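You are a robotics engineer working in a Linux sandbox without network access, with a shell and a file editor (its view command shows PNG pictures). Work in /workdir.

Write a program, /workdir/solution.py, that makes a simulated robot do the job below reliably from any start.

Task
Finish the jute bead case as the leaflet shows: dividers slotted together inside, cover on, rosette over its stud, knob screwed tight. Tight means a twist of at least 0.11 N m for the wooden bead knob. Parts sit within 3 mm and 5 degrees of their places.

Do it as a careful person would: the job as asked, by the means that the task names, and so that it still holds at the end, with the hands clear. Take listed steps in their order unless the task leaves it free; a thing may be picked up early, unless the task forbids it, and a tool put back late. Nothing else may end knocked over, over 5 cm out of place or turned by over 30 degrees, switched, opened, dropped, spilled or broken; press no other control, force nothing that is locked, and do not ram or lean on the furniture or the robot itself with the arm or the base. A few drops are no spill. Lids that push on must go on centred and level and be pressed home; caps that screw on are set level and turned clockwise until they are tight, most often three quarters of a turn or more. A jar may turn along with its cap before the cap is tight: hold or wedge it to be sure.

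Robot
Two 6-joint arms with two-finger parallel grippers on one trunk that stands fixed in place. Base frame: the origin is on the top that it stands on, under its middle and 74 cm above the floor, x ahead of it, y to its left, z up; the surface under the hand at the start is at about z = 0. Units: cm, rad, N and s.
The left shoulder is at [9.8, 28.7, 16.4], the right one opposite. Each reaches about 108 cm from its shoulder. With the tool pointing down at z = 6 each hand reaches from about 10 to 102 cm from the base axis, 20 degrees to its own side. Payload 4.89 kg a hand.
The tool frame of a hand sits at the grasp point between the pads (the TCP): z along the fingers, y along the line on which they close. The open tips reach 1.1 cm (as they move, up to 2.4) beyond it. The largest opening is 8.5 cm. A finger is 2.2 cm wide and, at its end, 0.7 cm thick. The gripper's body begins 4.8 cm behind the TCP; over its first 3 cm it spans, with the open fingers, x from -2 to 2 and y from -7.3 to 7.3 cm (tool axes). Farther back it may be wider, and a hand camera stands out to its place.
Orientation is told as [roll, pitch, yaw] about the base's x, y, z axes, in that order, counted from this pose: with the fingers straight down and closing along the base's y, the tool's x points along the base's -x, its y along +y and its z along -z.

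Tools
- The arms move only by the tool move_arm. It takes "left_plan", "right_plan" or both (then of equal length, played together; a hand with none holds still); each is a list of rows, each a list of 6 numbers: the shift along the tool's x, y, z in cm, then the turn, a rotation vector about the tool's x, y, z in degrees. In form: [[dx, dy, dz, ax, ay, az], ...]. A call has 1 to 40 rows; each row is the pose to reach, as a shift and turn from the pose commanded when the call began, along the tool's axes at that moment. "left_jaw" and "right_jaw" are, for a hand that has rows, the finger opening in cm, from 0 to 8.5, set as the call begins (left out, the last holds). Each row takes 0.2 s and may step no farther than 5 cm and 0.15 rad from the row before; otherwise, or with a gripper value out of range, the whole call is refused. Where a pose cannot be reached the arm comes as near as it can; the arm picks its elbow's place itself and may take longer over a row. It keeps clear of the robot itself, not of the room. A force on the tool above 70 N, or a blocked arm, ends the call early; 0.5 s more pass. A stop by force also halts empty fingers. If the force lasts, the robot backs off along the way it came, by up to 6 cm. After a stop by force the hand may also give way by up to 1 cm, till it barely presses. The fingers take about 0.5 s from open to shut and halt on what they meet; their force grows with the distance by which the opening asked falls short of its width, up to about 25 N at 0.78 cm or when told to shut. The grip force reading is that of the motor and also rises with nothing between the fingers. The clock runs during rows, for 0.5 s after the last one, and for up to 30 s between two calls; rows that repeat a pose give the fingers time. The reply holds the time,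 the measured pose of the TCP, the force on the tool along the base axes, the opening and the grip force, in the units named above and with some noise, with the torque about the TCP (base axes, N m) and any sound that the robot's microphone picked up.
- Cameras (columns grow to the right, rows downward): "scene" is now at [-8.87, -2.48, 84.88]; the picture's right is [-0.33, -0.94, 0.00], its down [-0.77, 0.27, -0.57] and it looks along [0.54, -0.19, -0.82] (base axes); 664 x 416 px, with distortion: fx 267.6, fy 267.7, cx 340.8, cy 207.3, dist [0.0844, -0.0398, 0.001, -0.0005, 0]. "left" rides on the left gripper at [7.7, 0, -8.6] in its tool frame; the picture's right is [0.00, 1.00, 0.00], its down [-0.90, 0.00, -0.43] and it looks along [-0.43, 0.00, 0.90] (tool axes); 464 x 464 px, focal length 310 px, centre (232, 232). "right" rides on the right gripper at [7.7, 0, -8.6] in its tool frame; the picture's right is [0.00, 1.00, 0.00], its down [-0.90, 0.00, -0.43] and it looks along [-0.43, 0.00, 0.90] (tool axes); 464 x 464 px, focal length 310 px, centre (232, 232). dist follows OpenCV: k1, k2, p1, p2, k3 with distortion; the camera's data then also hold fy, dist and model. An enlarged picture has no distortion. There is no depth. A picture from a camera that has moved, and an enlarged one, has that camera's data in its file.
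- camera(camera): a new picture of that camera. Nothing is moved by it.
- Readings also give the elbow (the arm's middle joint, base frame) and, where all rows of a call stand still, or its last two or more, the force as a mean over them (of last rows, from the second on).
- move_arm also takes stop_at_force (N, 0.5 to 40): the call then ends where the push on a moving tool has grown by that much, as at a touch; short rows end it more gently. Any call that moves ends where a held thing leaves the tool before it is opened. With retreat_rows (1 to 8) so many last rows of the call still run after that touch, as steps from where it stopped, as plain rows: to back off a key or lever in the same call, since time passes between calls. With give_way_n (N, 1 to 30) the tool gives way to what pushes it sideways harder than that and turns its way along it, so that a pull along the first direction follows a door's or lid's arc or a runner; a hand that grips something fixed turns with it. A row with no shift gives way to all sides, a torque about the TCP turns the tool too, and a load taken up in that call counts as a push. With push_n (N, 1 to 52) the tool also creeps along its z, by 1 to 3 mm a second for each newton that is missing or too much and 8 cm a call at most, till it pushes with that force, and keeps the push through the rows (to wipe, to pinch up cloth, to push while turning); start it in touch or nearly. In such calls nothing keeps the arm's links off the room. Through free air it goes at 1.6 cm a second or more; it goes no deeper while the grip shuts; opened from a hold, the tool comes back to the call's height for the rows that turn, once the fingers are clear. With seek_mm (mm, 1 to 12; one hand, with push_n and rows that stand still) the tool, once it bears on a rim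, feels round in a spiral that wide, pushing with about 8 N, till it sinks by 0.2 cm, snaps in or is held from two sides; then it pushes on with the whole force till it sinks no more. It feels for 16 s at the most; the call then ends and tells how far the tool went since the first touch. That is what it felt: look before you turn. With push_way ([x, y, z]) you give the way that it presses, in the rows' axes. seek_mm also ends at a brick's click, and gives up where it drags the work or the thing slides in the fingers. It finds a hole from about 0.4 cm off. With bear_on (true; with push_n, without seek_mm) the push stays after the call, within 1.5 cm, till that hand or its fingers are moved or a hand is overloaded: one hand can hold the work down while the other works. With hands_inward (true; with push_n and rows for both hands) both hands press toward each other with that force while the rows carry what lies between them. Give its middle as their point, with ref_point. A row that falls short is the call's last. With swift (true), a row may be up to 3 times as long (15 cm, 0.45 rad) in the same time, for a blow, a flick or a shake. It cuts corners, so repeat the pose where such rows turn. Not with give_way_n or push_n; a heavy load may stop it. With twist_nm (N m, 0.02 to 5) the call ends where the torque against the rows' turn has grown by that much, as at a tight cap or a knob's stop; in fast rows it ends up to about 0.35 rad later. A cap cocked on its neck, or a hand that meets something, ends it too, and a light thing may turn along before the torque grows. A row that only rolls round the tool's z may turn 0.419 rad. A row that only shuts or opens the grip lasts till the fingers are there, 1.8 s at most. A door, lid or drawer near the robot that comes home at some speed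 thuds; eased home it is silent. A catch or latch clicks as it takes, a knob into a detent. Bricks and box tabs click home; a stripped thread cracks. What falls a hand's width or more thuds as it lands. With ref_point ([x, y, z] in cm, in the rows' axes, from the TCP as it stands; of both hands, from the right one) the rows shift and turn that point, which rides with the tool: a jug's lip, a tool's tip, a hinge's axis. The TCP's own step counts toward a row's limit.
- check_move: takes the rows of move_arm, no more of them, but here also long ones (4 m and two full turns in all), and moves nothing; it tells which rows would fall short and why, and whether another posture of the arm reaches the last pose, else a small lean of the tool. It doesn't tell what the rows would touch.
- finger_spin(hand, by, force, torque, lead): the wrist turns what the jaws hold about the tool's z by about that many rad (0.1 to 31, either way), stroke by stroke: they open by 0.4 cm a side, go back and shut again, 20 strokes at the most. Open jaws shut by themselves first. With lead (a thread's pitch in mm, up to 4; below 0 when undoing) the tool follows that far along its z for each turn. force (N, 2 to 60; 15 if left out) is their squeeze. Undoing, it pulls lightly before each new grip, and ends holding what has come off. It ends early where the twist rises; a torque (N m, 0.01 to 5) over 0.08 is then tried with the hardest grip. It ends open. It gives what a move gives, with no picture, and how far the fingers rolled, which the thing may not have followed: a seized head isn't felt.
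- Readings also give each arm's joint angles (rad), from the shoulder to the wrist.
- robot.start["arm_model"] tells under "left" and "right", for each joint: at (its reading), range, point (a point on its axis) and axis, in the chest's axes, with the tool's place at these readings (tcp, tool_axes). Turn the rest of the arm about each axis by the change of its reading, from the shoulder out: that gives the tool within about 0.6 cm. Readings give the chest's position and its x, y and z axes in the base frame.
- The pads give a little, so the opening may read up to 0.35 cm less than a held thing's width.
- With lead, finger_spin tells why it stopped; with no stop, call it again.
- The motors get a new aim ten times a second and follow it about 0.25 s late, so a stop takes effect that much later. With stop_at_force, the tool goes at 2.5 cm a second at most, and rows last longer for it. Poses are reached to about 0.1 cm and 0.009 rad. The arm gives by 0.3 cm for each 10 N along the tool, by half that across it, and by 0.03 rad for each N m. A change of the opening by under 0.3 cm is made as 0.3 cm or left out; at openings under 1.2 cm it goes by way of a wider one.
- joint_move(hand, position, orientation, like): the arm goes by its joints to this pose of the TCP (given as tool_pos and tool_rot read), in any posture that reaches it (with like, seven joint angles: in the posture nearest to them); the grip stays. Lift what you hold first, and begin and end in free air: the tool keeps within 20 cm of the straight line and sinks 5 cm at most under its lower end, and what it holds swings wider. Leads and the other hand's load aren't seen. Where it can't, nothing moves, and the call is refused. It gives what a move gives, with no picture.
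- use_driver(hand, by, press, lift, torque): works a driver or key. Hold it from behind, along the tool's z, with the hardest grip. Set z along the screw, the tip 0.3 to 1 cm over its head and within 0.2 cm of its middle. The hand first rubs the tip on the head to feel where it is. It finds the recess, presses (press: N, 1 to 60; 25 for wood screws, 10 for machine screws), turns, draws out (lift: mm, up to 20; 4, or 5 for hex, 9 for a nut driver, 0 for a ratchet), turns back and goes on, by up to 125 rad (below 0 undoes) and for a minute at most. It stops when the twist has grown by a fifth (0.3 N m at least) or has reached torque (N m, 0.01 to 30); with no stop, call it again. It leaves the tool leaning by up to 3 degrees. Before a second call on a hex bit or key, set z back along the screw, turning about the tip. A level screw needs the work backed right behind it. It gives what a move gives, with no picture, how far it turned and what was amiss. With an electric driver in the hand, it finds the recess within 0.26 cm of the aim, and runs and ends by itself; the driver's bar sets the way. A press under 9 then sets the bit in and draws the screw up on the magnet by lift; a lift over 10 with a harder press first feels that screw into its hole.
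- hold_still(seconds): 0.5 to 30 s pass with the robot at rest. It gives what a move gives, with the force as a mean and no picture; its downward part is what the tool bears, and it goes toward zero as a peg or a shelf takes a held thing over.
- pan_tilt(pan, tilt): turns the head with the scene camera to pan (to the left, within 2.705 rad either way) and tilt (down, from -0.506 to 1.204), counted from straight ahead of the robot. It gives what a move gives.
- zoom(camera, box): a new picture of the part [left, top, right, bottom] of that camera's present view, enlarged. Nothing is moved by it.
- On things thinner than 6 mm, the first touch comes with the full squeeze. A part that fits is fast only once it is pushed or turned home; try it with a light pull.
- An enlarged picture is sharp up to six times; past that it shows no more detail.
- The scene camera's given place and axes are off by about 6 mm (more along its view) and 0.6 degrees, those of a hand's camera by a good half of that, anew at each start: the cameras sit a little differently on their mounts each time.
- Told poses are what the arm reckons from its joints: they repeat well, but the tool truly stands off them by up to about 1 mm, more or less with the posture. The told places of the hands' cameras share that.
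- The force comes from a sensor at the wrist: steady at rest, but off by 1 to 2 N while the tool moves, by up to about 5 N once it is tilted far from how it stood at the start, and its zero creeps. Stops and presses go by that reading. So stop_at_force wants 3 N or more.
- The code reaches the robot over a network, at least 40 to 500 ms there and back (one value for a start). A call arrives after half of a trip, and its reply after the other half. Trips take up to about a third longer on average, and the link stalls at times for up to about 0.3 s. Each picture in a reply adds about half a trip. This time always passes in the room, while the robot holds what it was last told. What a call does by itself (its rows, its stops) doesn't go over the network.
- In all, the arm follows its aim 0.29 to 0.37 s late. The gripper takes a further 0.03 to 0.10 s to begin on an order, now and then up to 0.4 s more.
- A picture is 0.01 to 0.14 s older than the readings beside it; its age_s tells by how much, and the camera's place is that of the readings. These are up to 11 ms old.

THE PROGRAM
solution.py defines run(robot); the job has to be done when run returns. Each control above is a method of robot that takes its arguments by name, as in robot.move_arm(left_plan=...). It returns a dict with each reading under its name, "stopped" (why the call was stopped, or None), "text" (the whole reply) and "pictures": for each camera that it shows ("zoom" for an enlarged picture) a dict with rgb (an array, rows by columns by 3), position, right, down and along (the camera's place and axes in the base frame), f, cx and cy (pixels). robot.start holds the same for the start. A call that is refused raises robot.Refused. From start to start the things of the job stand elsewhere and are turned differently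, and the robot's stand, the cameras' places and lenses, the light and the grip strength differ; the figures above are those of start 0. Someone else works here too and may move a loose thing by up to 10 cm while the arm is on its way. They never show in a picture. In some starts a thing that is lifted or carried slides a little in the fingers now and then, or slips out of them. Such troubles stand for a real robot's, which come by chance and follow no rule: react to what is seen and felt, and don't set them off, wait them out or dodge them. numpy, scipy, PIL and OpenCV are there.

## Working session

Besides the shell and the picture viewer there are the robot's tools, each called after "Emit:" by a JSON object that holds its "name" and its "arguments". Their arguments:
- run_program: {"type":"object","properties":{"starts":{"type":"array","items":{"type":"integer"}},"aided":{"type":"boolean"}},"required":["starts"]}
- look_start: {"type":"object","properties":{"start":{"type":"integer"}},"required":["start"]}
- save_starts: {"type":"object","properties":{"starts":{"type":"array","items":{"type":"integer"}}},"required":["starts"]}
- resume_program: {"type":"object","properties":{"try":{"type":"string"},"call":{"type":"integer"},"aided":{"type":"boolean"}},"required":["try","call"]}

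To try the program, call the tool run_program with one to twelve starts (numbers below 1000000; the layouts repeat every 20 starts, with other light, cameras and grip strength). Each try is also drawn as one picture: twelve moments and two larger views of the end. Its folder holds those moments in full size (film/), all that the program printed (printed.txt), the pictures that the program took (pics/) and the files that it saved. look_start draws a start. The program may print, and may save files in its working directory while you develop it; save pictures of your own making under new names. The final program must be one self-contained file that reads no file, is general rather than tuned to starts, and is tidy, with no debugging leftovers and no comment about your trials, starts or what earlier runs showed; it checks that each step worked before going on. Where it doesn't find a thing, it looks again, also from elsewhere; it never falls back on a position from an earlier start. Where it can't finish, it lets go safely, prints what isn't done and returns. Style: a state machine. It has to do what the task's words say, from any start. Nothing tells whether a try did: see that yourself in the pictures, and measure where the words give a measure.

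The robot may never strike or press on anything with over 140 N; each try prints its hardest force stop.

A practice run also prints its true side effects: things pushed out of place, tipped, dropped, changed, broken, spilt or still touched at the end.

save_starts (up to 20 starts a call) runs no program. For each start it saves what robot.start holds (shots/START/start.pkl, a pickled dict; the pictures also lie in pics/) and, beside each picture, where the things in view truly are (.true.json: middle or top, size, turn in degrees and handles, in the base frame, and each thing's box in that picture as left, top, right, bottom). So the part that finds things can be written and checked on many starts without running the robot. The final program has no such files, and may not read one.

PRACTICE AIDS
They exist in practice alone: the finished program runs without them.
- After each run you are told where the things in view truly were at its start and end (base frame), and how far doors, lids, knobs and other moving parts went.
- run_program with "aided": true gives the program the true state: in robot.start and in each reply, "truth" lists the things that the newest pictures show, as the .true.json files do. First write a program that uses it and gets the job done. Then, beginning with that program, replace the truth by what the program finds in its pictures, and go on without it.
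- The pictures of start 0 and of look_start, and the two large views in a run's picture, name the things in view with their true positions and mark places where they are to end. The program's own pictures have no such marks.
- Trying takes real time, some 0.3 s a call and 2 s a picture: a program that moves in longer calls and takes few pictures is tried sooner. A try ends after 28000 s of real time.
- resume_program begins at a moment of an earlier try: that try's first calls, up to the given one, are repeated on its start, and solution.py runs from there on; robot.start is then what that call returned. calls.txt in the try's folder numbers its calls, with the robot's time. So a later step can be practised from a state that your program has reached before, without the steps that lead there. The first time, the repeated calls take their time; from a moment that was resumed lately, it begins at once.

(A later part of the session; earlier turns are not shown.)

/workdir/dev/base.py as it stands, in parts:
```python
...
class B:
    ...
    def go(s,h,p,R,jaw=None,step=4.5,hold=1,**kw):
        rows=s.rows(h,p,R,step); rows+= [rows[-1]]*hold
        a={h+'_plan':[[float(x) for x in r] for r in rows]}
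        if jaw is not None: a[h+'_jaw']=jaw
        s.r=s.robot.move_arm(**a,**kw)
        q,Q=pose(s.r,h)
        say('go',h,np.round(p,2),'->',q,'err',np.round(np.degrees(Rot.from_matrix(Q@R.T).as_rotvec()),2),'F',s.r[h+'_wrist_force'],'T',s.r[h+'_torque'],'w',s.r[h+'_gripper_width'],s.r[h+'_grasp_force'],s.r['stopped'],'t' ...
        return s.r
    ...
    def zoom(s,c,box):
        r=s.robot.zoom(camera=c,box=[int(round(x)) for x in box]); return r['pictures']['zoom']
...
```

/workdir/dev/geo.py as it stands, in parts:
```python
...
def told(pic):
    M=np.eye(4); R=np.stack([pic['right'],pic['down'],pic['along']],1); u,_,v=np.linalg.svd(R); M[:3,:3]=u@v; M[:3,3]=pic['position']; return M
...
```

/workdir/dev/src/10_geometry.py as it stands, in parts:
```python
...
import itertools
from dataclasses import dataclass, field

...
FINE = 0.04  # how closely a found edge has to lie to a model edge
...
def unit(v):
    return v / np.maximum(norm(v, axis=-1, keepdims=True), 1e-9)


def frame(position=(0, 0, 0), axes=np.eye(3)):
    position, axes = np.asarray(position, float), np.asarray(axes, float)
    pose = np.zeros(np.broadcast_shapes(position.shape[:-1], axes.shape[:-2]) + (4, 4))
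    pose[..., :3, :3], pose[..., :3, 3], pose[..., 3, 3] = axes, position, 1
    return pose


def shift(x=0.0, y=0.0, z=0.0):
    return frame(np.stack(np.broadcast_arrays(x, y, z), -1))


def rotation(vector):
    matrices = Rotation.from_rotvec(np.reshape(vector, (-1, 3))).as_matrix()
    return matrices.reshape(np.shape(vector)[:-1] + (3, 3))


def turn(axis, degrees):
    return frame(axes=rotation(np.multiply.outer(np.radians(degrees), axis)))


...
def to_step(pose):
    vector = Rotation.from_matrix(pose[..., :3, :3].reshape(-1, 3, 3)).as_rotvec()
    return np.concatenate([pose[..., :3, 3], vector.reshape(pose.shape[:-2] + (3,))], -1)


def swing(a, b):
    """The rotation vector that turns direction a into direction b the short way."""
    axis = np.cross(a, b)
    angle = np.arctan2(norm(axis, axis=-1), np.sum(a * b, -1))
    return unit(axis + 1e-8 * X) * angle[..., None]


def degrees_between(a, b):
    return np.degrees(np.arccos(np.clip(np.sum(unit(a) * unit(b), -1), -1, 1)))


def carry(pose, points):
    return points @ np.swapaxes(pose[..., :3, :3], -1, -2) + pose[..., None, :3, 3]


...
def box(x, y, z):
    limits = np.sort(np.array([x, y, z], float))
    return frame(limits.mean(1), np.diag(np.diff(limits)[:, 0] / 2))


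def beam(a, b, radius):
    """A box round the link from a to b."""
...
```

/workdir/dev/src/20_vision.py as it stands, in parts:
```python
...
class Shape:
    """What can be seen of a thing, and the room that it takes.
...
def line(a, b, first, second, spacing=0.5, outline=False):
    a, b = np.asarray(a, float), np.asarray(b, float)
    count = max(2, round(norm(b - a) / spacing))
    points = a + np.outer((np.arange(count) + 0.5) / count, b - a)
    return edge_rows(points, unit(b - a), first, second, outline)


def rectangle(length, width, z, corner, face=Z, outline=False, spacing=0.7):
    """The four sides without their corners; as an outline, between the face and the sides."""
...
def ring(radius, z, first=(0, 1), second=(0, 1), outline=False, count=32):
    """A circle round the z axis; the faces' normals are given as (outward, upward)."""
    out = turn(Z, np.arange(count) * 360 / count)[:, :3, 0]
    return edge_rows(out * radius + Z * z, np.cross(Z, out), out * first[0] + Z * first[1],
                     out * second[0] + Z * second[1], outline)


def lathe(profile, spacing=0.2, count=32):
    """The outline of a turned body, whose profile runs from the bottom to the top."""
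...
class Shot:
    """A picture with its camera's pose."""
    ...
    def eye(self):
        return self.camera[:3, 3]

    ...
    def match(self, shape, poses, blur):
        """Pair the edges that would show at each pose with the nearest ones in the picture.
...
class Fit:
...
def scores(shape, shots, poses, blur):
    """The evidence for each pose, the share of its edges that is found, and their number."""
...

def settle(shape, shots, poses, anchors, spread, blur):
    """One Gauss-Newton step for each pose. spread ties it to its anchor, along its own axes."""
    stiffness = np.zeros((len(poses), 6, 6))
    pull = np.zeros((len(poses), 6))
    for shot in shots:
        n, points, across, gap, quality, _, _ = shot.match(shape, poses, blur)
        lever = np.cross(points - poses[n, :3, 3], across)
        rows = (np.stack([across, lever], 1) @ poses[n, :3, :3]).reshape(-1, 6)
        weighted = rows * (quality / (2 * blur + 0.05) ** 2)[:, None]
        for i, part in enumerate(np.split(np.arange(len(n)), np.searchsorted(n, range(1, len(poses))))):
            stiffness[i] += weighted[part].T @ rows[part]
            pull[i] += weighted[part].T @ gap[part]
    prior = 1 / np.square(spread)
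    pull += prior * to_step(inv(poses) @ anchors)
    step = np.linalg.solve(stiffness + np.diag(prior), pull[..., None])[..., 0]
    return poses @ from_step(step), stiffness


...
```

View /workdir/pics/a.png

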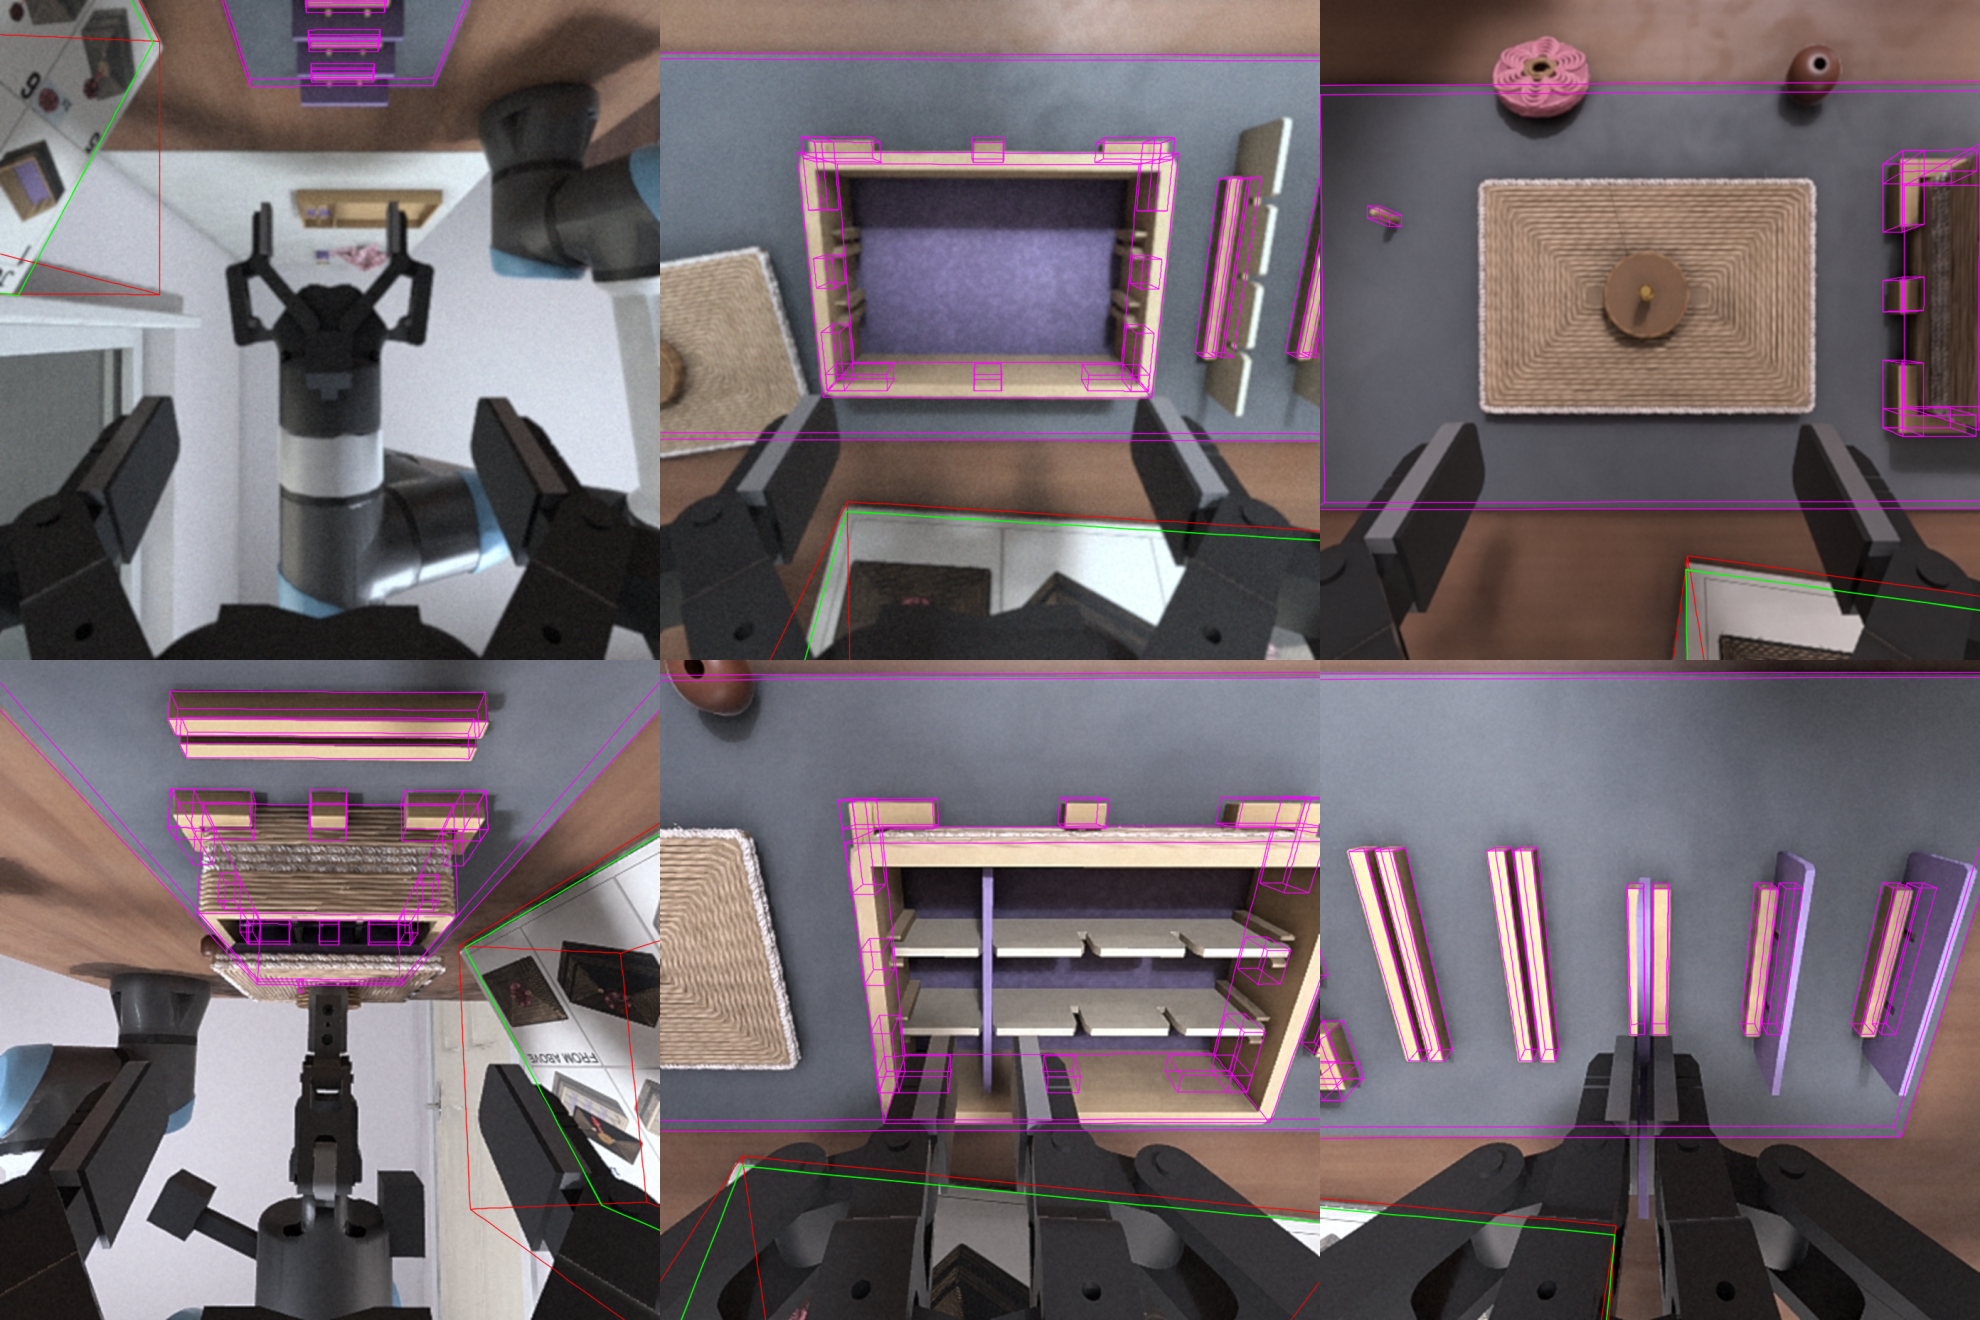

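```bash
cd /workdir/dev/src && python3 - <<'E'
s=open('20_vision.py').read()
a=s.index('def settle(')
s=s[:a]+'''def leeway(shifts, degrees, axes=np.eye(3)):
    """How far a pose may lie from a guess, along and about these axes of the base frame."""
    spread = np.concatenate([np.broadcast_to(shifts, 3), np.radians(np.broadcast_to(degrees, 3))])
    return np.kron(np.eye(2), axes) * spread


def nudged(poses, steps):
    """The poses shifted, and turned about their own origins, along the base frame's axes."""
    return frame(poses[..., :3, 3] + steps[..., :3], rotation(steps[..., 3:]) @ poses[..., :3, :3])


def difference(poses, others):
    """The steps that nudge the poses onto the others."""
    return to_step(frame(others[..., :3, 3] - poses[..., :3, 3],
                         others[..., :3, :3] @ np.swapaxes(poses[..., :3, :3], -1, -2)))


def settle(shape, shots, poses, anchors, play, blur):
    """One Gauss-Newton step for each pose, tied to its anchor by the leeway."""
    stiffness = np.zeros((len(poses), 6, 6))
    pull = np.zeros((len(poses), 6))
    for shot in shots:
        n, points, across, gap, quality, _, _ = shot.match(shape, poses, blur)
        rows = np.hstack([across, np.cross(points - poses[n, :3, 3], across)])
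        weighted = rows * (quality / (2 * blur + 0.05) ** 2)[:, None]
        limits = np.searchsorted(n, range(len(poses) + 1))
        for i, (low, high) in enumerate(zip(limits, limits[1:])):
            stiffness[i] += weighted[low:high].T @ rows[low:high]
            pull[i] += weighted[low:high].T @ gap[low:high]
    prior = inv(play @ play.T)
    pull += difference(poses, anchors) @ prior
    return nudged(poses, np.linalg.solve(stiffness + prior, pull[..., None])[..., 0]), stiffness


def best_fits(shape, shots, seeds, play, blur, keep=40, anchor=None):
    """Fit the shape from the most promising seeds; the best fit comes first."""
    poses = seeds[np.argsort(-scores(shape, shots, seeds, blur)[0])[:keep]]
    anchors = poses if anchor is None else anchor
    for blur in np.repeat(np.geomspace(blur, FINE, 4), 3):
        poses, stiffness = settle(shape, shots, poses, anchors, play, blur)
    score, support, count = scores(shape, shots, poses, FINE)
    return [Fit(poses[i], score[i], support[i], count[i], stiffness[i]) for i in np.argsort(-score)]


def scatter(poses, play, count):
    """Poses strewn about the given ones, most of them close by."""
    steps = np.random.default_rng(0).normal(size=(count, 6)) * np.linspace(0, 1.2, count)[:, None]
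    return nudged(np.reshape(poses, (-1, 1, 4, 4)), steps @ play.T).reshape(-1, 4, 4)


def fit_near(shape, shots, guess, play, tries=600):
    """The best fit within about the leeway of the guess."""
    blur = np.clip(0.2 * norm(play[:3], 2), 0.06, 0.25)
    return best_fits(shape, shots, scatter(guess, play, tries), play, blur, 24, guess)[0]

'''
open('20_vision.py','w').write(s)
E
cat > 30_parts.py <<'E'

# ------------------------------------------------------------------- the kit and its board
# The board's frame lies on the table under the middle of the case, with x toward the racks.

BOARD_TOP, FLOOR, RIM = 0.9, 1.4, 6.1
BOSS_TOP, STUD_TOP = 1.77, 3.9  # over the plane in which the cover rests on the rim
RACKS = (13.5, 19.0, 24.5, 30.0, 35.5)
NO_BOXES = np.zeros((0, 4, 4))


def fingertip(opening):
    """How far the fingertips reach beyond the TCP at this opening."""
    return 1.1 + 0.95 * (np.sqrt(5.715 ** 2 - (np.asarray(opening) / 2 - 0.5) ** 2) - 4.31)


def gripper_boxes(opening):
    """The hand in its tool frame. The last box is the camera."""
    half, tip = opening / 2, fingertip(opening)
    finger = [box((-1.1, 1.1), (half, half + 0.75), (tip - 3.8, tip)),
              box((-0.8, 0.8), (half + 0.75, half + 1.4), (tip - 3.8, tip - 0.6)),
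              box((-1.5, 1.5), (half, half + 1.9), (tip - 4.4, tip - 3.7)),
              box((-1.9, 1.9), (half, half + 3.2), (tip - 6.0, tip - 4.3))]
    upper, lower = min(half + 4.4, 7.4), 6.2 + 0.28 * half
    return np.concatenate([finger, turn(Z, 180) @ finger, [
        box((-2, 2), (-upper, upper), (tip - 7.5, tip - 6.0)),
        box((-2, 2), (-lower, lower), (-10.6, tip - 7.5)),
        box((-4, 4), (-4, 4), (-29, -10.6)),
        box((-5.4, -2), (-2, 2), (-12.5, -8.8)),
        box((4, 9.5), (-1.6, 1.6), (-12.5, -8.1))]])


def board_boxes():
    """The board with its racks, peg and jig, and the case with its guides."""
    low, high = BOARD_TOP, 2.7
    boxes = [box((-39, 39), (-11, 11), (0, low)), box((-34.8, -34.2), (3.7, 4.3), (low, high)),
             box((-8.2, 8.2), (-5.7, 5.7), (low, FLOOR))]
    for s in (1, -1):
        boxes += [box((7.5 * s, 8.2 * s), (-5.7, 5.7), (low, RIM)),
                  box((-8.2, 8.2), (5 * s, 5.7 * s), (low, RIM)),
                  box((8.3 * s, 9.3 * s), (-6.8, 6.8), (low, high)),
                  box((-9.3, 9.3), (5.8 * s, 6.8 * s), (low, high))]
        boxes += [box((7 * s, 7.5 * s), (y - 0.2, y + 0.2), (FLOOR, 5))
                  for y in (-2.1, -1.3, 1.3, 2.1)]
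        boxes += [box((x + 0.18 * s, x + 0.88 * s), (-half, half), (low, 1.9))
                  for x, half in zip(RACKS, (5, 5, 3.5, 3.5, 3.5))]
    return np.array(boxes)


def divider_shape(length, slots, slotted_side):
    """A divider along x with z up. slotted_side is 1 for slots from above, -1 from below."""
    half, edge = length / 2, 1.9 * slotted_side
    stops = [-half + 0.2, *(x + d for x in slots for d in (-0.4, 0.4)), half - 0.2]
    rows = []
    for face in (Y, -Y):
        def add(a, b, side, spacing=0.6):
            ends = (np.array([x, 0, z]) + 0.15 * face for x, z in (a, b))
            rows.append(line(*ends, face, side, spacing))

        add((-half + 0.2, -edge), (half - 0.2, -edge), -slotted_side * Z)
        for a, b in zip(stops[::2], stops[1::2]):
            add((a, edge), (b, edge), slotted_side * Z)
        for end in (1, -1):
            add((end * half, -1.7), (end * half, 1.7), end * X, 0.4)
        for x, d in itertools.product(slots, (-0.19, 0.19)):
            add((x + d, 0.05 * edge), (x + d, 0.85 * edge), face, 0.4)
    return Shape(np.vstack(rows), box((-half, half), (-0.15, 0.15), (-1.9, 1.9))[None])


def stud_edges(length, spacing):
    profile = [(0.3, STUD_TOP - length), (0.3, STUD_TOP - 0.15), (0.2, STUD_TOP), (0, STUD_TOP)]
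    return np.vstack([lathe(profile, spacing, 20), ring(0.2, STUD_TOP, count=20)])


CASE = Shape(np.vstack([rectangle(16.4, 11.4, RIM, 0.7), rectangle(15, 10, RIM, 0.3)]), NO_BOXES)
STUD = Shape(stud_edges(1.1, 0.1), NO_BOXES, 0.5)
COVER = Shape(
    np.vstack([rectangle(16.4, 11.4, 0.55, 0.7, Z, True), rectangle(16.4, 11.4, 0.02, 0.7, -Z, True),
               rectangle(15.75, 10.75, 0.68, 0.7), ring(1.97, 1.7, count=24),
               stud_edges(2.0, 0.3)[::2]]),
    np.array([box((-8.2, 8.2), (-5.7, 5.7), (0, 0.65)), box((-7.4, 7.4), (-4.9, 4.9), (-0.7, 0)),
              box((-2, 2), (-2, 2), (0.65, BOSS_TOP)),
              box((-0.3, 0.3), (-0.3, 0.3), (BOSS_TOP, STUD_TOP))]), 0.3)
ROSETTE = Shape(
    np.vstack([lathe([(0, -0.45), (2.33, -0.45), (2.4, -0.3), (2.4, 0), (2.27, 0.2), (0, 0.2)],
                     0.2, 48), ring(0.8, 0.3, count=24), ring(0.37, 0.38, count=16),
               ring(0.35, -0.45, (0, -1), (0, -1), count=24)]),
    box((-2.4, 2.4), (-2.4, 2.4), (-0.45, 0.45))[None], 0.25)
KNOB = Shape(
    np.vstack([lathe([(0, -1), (0.86, -1), (1.19, -0.56), (1.19, 0.56), (0.86, 1), (0, 1)], 0.15),
               ring(0.33, 1, count=24), ring(0.33, -1, (0, -1), (0, -1), count=24)]),
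    box((-1.2, 1.2), (-1.2, 1.2), (-1, 1))[None], 0.5)
# The leaflet stands on the origin and leans back along x.
LEAN = turn(Y, 27)
SHEET = carry(LEAN, np.array([(0, 21, 29.7), (0, 21, 0), (0, -21, 0), (0, -21, 29.7)]))
LEAFLET = Shape(np.vstack([line(a, b, -X, -X, 1.5) for a, b in zip(SHEET, SHEET[1:])]),
                np.array([LEAN @ box((-0.3, 8), (-21.5, 21.5), (0, 30)),
                          box((6, 20), (-21.5, 21.5), (0, 10))]))


@dataclass
class Grasp:
    tool: np.ndarray  # in the part's frame
    width: float
    opening: float
    cost: float


def pinch(point, approach, closing, width, depth, cost, aside=0.0, room=1.5):
    """The grasp that has this point on the pads, depth from their ends and aside from their middle."""
    across = np.cross(closing, approach)
    position = np.asarray(point, float) + approach * (depth - fingertip(width)) + across * aside
    return Grasp(frame(position, np.stack([across, closing, approach], 1)), width, width + room, cost)


def divider_grasps(length):
    """By the faces from any edge, or across the width where it lies flat."""
    half, grasps = length / 2, []
    for closing, side in itertools.product((1, -1), (1, -1)):
        stations = sorted({0, 1.9, 3.4, half - 1.4})
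        for x, way, lean in itertools.product(stations, (1, -1), (0, 12, -12, 25, -25, 45, -45)):
            if x or way > 0:
                approach = turn(Y, lean)[:3, 2] * -side
                grasps.append(pinch((x * way, 0, 1.9 * side), approach, Y * closing, 0.3,
                                    1.6 - abs(lean) / 100, x + abs(lean) / 8))
        for lean, z in ((0, 0), (30, 0.8), (-30, -0.8), (55, 1.4), (-55, -1.4)):
            approach = turn(Y, -lean * side)[:3, 0] * -side
            grasps.append(pinch((half * side, 0, z), approach, Y * closing, 0.3, 1.8, 6))
        stations = (half - 0.7, half - 1.4, half - 2.4, 2.0, 0.0)
        for x, way, lean, depth in itertools.product(stations, (1, -1), (0, 20, -20), (0.08, 0.7)):
            if x or way > 0:
                approach = turn(Z, lean)[:3, 1] * side
                low = 1.1 * np.sin(np.radians(abs(lean)))
                grasps.append(pinch((x * way, 0, 0), approach, Z * closing, 3.8, depth - low / 3,
                                    8 - 3 * depth + abs(lean) / 4, -np.sign(lean) * side * closing
                                    * 0.7, room=1.0))
    return grasps


def round_grasps(width, height, holds, upturned=False):
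    """Across a round body at this height; holds lists (lean, depth, aside, cost)."""
    grasps = []
    for yaw, (lean, depth, aside, cost) in itertools.product(range(0, 360, 15), holds):
        for way in (1, -1) if lean else (1,):
            for over in (0, 180) if upturned else (0,):
                axes = (turn(Z, yaw) @ turn(Y, way * lean + over))[:3, :3]
                grasps.append(pinch(Z * height, -axes[:, 2], axes[:, 1], width, depth, cost,
                                    -way * aside, room=1.7))
    return grasps


@dataclass(eq=False)
class Kind:
    name: str
    shape: Shape
    grasps: list
    symmetries: np.ndarray
    hover: float  # how high over its place it is measured in the hand
    entry: float  # how high over its place it starts to engage
    push: float  # N


HALF_TURN, ANY_TURN = turn(Z, [0, 180]), turn(Z, np.arange(0, 360, 15))
LONG = Kind("long divider", divider_shape(14.8, (-3.8, 0, 3.8), 1), divider_grasps(14.8),
            HALF_TURN, 5.5, 3.6, 5)
SHORT = Kind("short divider", divider_shape(9.8, (-1.7, 1.7), -1), divider_grasps(9.8),
             HALF_TURN, 5.5, 3.8, 5)
LID = Kind("cover", COVER, round_grasps(4.0, 1.2, [(0, 0.35, 0, 0), (15, 0.25, 0.5, 3),
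                                                   (28, 0.15, 0.7, 6)]), HALF_TURN, 2.2, 0.7, 8)
FLOWER = Kind("rosette", ROSETTE, round_grasps(4.7, 0, [(0, 0.33, 0, 0), (12, 0.24, 0.5, 3),
                                                        (24, 0.2, 0.65, 5), (36, 0.15, 0.7, 8)],
                                               True), ANY_TURN, 3.4, 2.1, 4)
BEAD = Kind("knob", KNOB, round_grasps(2.4, 0, [(0, 0.65, 0, 0), (15, 0.6, 0, 2), (30, 0.55, 0.2, 3),
                                                (45, 0.5, 0.3, 4), (60, 0.45, 0.3, 7)], True),
            np.concatenate([ANY_TURN, turn(X, 180) @ ANY_TURN]), 1.9, 0.6, 4)
KNOB_TRAVEL = 0.6  # from where it comes to rest on the thread to where it is tight
TIGHT = 0.11  # N m


@dataclass(eq=False)
class Part:
    kind: Kind
    place: np.ndarray  # in the frame of the board, or of the part that it goes on
    on: "Part" = None
    pose: np.ndarray = None  # where it was last seen
    sure: bool = False  # seen from close by, and not disturbed since
    done: bool = False
    tries: Counter = field(default_factory=Counter)


def kit():
    """The parts in the leaflet's order."""
    middle = FLOOR + 1.9
    parts = [Part(LONG, shift(0, y, middle)) for y in (-1.7, 1.7)]
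    parts += [Part(SHORT, shift(x, 0, middle) @ turn(Z, 90)) for x in (-3.8, 0, 3.8)]
    cover = Part(LID, shift(z=RIM))
    return parts + [cover, Part(FLOWER, shift(z=BOSS_TOP + 0.45), cover),
                    Part(BEAD, shift(z=BOSS_TOP + 1.92 + KNOB_TRAVEL), cover)]

E
sed -i 's/^from dataclasses import/from collections import Counter\nfrom dataclasses import/' 10_geometry.py
cat > 40_arm.py <<'E'

# ------------------------------------------------------------------------------- one arm

class Setback(Exception):
    """A step has not worked."""


class Dropped(Setback):
    """The hand no longer holds its part."""


TOOL_DOWN = np.diag([-1.0, 1.0, -1.0, 1.0])


def tool_pose(position, yaw=0.0, pitch=0.0):
    """With a positive pitch the fingers lean toward the hand's camera."""
    return frame(position) @ turn(Z, yaw) @ turn(Y, pitch) @ TOOL_DOWN


def lean_of(tools):
    return degrees_between(tools[..., :3, 2], -Z)


def straight(start, goal, stride=4.0):
    """Poses along the straight line, in steps that the arm accepts."""
    step = difference(start, goal)
    count = int(max(norm(step[:3]) / stride, norm(step[3:]) / 0.13)) + 1
    return nudged(start, np.outer(np.arange(1, count + 1) / count, step))


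class Arm:
    def __init__(self, robot, side):
        self.robot, self.side, start = robot, side, robot.start
        self.read(start)
        self.aim, self.jaw = self.tool, self.width
        self.part, self.grip, self.least_width = None, None, 0.0
        picture = Shot(start["pictures"][side])
        self.lens, self.mount = inv(self.tool) @ picture.told, np.eye(4)
        self.f, self.centre, self.size = picture.f, picture.centre + 0.5, picture.size

        model = start["arm_model"][side]
        chest = frame(start["chest position"], np.transpose(start["chest axes"]))
        self.base, shoulder, _, elbow, bend, swivel, flange, tcp = carry(
            chest, np.array(model["point"] + [model["tcp"]]))
        axes = np.array(model["axis"]) @ chest[:3, :3].T
        wrist = swivel + axes[5] * ((flange - swivel) @ axes[5])
        self.offsets = (np.array([shoulder, elbow, wrist]) - self.base) @ axes[1]
        self.upper, self.fore = (norm(np.cross(v, axes[1])) for v in (elbow - shoulder, bend - elbow))
        self.neck, self.hand = norm(wrist - swivel), norm(tcp - wrist)
        self.roll_limit = model["range"][6][1] - 0.12

    def read(self, reply):
        side = self.side
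        axes = Rotation.from_euler("xyz", reply[side + "_tool_rot"]).as_matrix()
        self.tool = frame(reply[side + "_tool_pos"], axes) @ TOOL_DOWN
        self.width = float(np.clip(reply[side + "_gripper_width"], 0, 8.5))
        self.torque = np.array(reply[side + "_torque"])

    def posture(self, tools):
        """For each tool pose: the links' boxes, the last joint's angle, and if it is in reach."""
        forward = tools[:, :3, 2]
        wrist = tools[:, :3, 3] - self.hand * forward
        x, y, _ = (wrist - self.base).T
        radius = np.hypot(x, y)
        heading = np.arctan2(y, x) - np.arcsin(np.clip(self.offsets[2] / radius, -1, 1))
        ahead, aside, _ = rotation(np.outer(heading, Z)).transpose(2, 0, 1)
        neck = np.cross(forward, aside)
        swivel = wrist - self.neck * unit(neck)
        out, up = np.sum((swivel - self.base) * ahead, 1), swivel[:, 2] - self.base[2]
        span = np.hypot(out, up)
        rise = np.arctan2(up, out) + np.arccos(np.clip(
            (span ** 2 + self.upper ** 2 - self.fore ** 2) / (2 * span * self.upper), -1, 1))
        elbow = self.base + self.upper * (ahead * np.cos(rise)[:, None] + np.outer(np.sin(rise), Z))
        upper, fore = self.offsets[0] * aside, self.offsets[1] * aside
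        bend = swivel - self.offsets[2] * aside + fore
        links = np.stack([beam(self.base + upper, elbow + upper, 6), beam(elbow + fore, bend, 4.6),
                          beam(bend, swivel, 4), beam(swivel, wrist, 4)], 1)
        roll = np.arctan2(np.sum(tools[:, :3, 1] * neck, 1), -np.sum(tools[:, :3, 0] * neck, 1))
        able = ((radius > abs(self.offsets[2]) + 3) & (norm(neck, axis=1) > 0.3) & (span > 14)
                & (span < self.upper + self.fore - 2) & (np.abs(roll) < self.roll_limit))
        return links, roll, able

    def hand_boxes(self, opening=None, loaded=True):
        boxes = gripper_boxes(self.width if opening is None else opening)
        if loaded and self.part:
            return np.concatenate([self.grip @ self.part.kind.shape.boxes, boxes])
        return boxes

    def body(self, loaded=True):
        """The boxes of the arm as it stands; the camera comes last."""
        return np.concatenate([self.posture(self.tool[None])[0][0],
                               self.tool @ self.hand_boxes(loaded=loaded)])

    def arc(self, start, goal, long_way=False):
        """Poses that swing round the arm's base, turning about the vertical as they go."""
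        ends = np.array([start, goal])
        leans = swing(-Z, ends[:, :3, 2])
        level = rotation(-leans) @ ends[:, :3, :3]
        yaws = np.unwrap(np.arctan2(-level[:, 1, 0], -level[:, 0, 0]))
        if long_way:
            yaws[1] -= np.copysign(2 * np.pi, yaws[1] - yaws[0])
        x, y, _ = (ends[:, :3, 3] - self.base).T
        values = np.column_stack([np.hypot(x, y), np.unwrap(np.arctan2(y, x)), ends[:, 2, 3], yaws,
                                  leans])
        change = values[1] - values[0]
        length = norm([change[0], change[1] * values[:, 0].max(), change[2]])
        count = int(max(length / 4, (abs(change[3]) + norm(change[4:])) / 0.135)) + 1
        values = values[0] + np.outer(np.arange(1, count + 1) / count, change)
        radius, heading, height, yaw = values[:, :4].T
        return (shift(self.base[0] + radius * np.cos(heading),
                      self.base[1] + radius * np.sin(heading), height)
                @ frame(axes=rotation(values[:, 4:])) @ turn(Z, np.degrees(yaw)) @ TOOL_DOWN)

    def plan(self, poses):
        rows = to_step(inv(self.aim) @ poses)
        return {self.side + "_plan": np.hstack([rows[:, :3], np.degrees(rows[:, 3:])]).tolist()}

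    def reaches(self, poses):
        """Ask the robot if it can follow these poses."""
        picked = poses[::-1][::max(3, len(poses) // 36 + 1)][::-1]
        try:
            return "every row is in reach" in self.robot.check_move(**self.plan(picked))["text"]
        except self.robot.Refused:
            return False

    def took(self, reply, goal=None):
        """Note a reply, and tell if the tool got to the goal.

        Rows count from the commanded pose, which is not told. It is the goal where the tool
        got there, and about the measured pose where it did not.
        """
        self.read(reply)
        miss = np.full(6, np.inf) if goal is None else difference(goal, self.tool)
        arrived = norm(miss[:3]) < 0.4 and norm(miss[3:]) < 0.04 and not reply["stopped"]
        on_course = arrived and "commanded pose" not in reply["text"]
        self.aim = nudged(goal, miss / 2) if on_course else self.tool
        if self.part and (self.width < self.least_width or "left the tool" in reply["text"]):
            raise Dropped(f"the {self.part.kind.name} slipped out of the {self.side} hand")
        return arrived

    def follow(self, poses, jaw=None, **options):
        """Go through the poses and come to rest; tell if the tool got to the last one."""
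        if jaw is not None:
            self.jaw = options[self.side + "_jaw"] = float(jaw)
        poses = np.concatenate([poses, poses[-1:]])
        turned = norm(difference(self.aim, poses)[:, 3:], axis=1).max()
        for part in np.array_split(poses, (len(poses) - 1) // (40 if turned < 2.8 else 21) + 1):
            reply = self.robot.move_arm(**self.plan(part), **options)
            if not self.took(reply, part[-1]) or "commanded pose" in reply["text"]:
                return norm(self.tool[:3, 3] - poses[-1, :3, 3]) < 0.15
        return True

    def slide(self, goal, stride=4.0, **options):
        return self.follow(straight(self.aim, goal, stride), **options)

    def set_jaw(self, opening):
        self.follow(np.array([self.aim] * 3), opening)

    def take_up(self, part, grip):
        self.part, self.grip = part, grip
        self.least_width = max(0.12, 0.5 * self.width)

    def let_go(self, opening):
        """Open the hand; its part is taken to stay where it is."""
        if self.part:
            self.part.pose, self.part.sure = self.tool @ self.grip, False
        self.part = None
        self.set_jaw(opening)

    def picture(self, point=None, radius=0.0):
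        """The whole view, or an enlarged one of the sphere round the point."""
        if point is not None:
            local = carry(inv(self.tool @ self.lens @ self.mount), np.array([point]))[0]
            half = max(radius * self.f * norm(local) / max(local[2], 1) ** 2, self.size[0] / 11)
            if half < 0.45 * self.size[0]:
                middle = np.clip(self.centre + self.f * local[:2] / max(local[2], 1), half,
                                 self.size - half)
                corners = np.concatenate([middle - half, middle + half]).astype(int).tolist()
                return self.robot.zoom(camera=self.side, box=corners)["pictures"]["zoom"]
        return self.robot.camera(camera=self.side)["pictures"][self.side]

E
```

```text
(no output)
```

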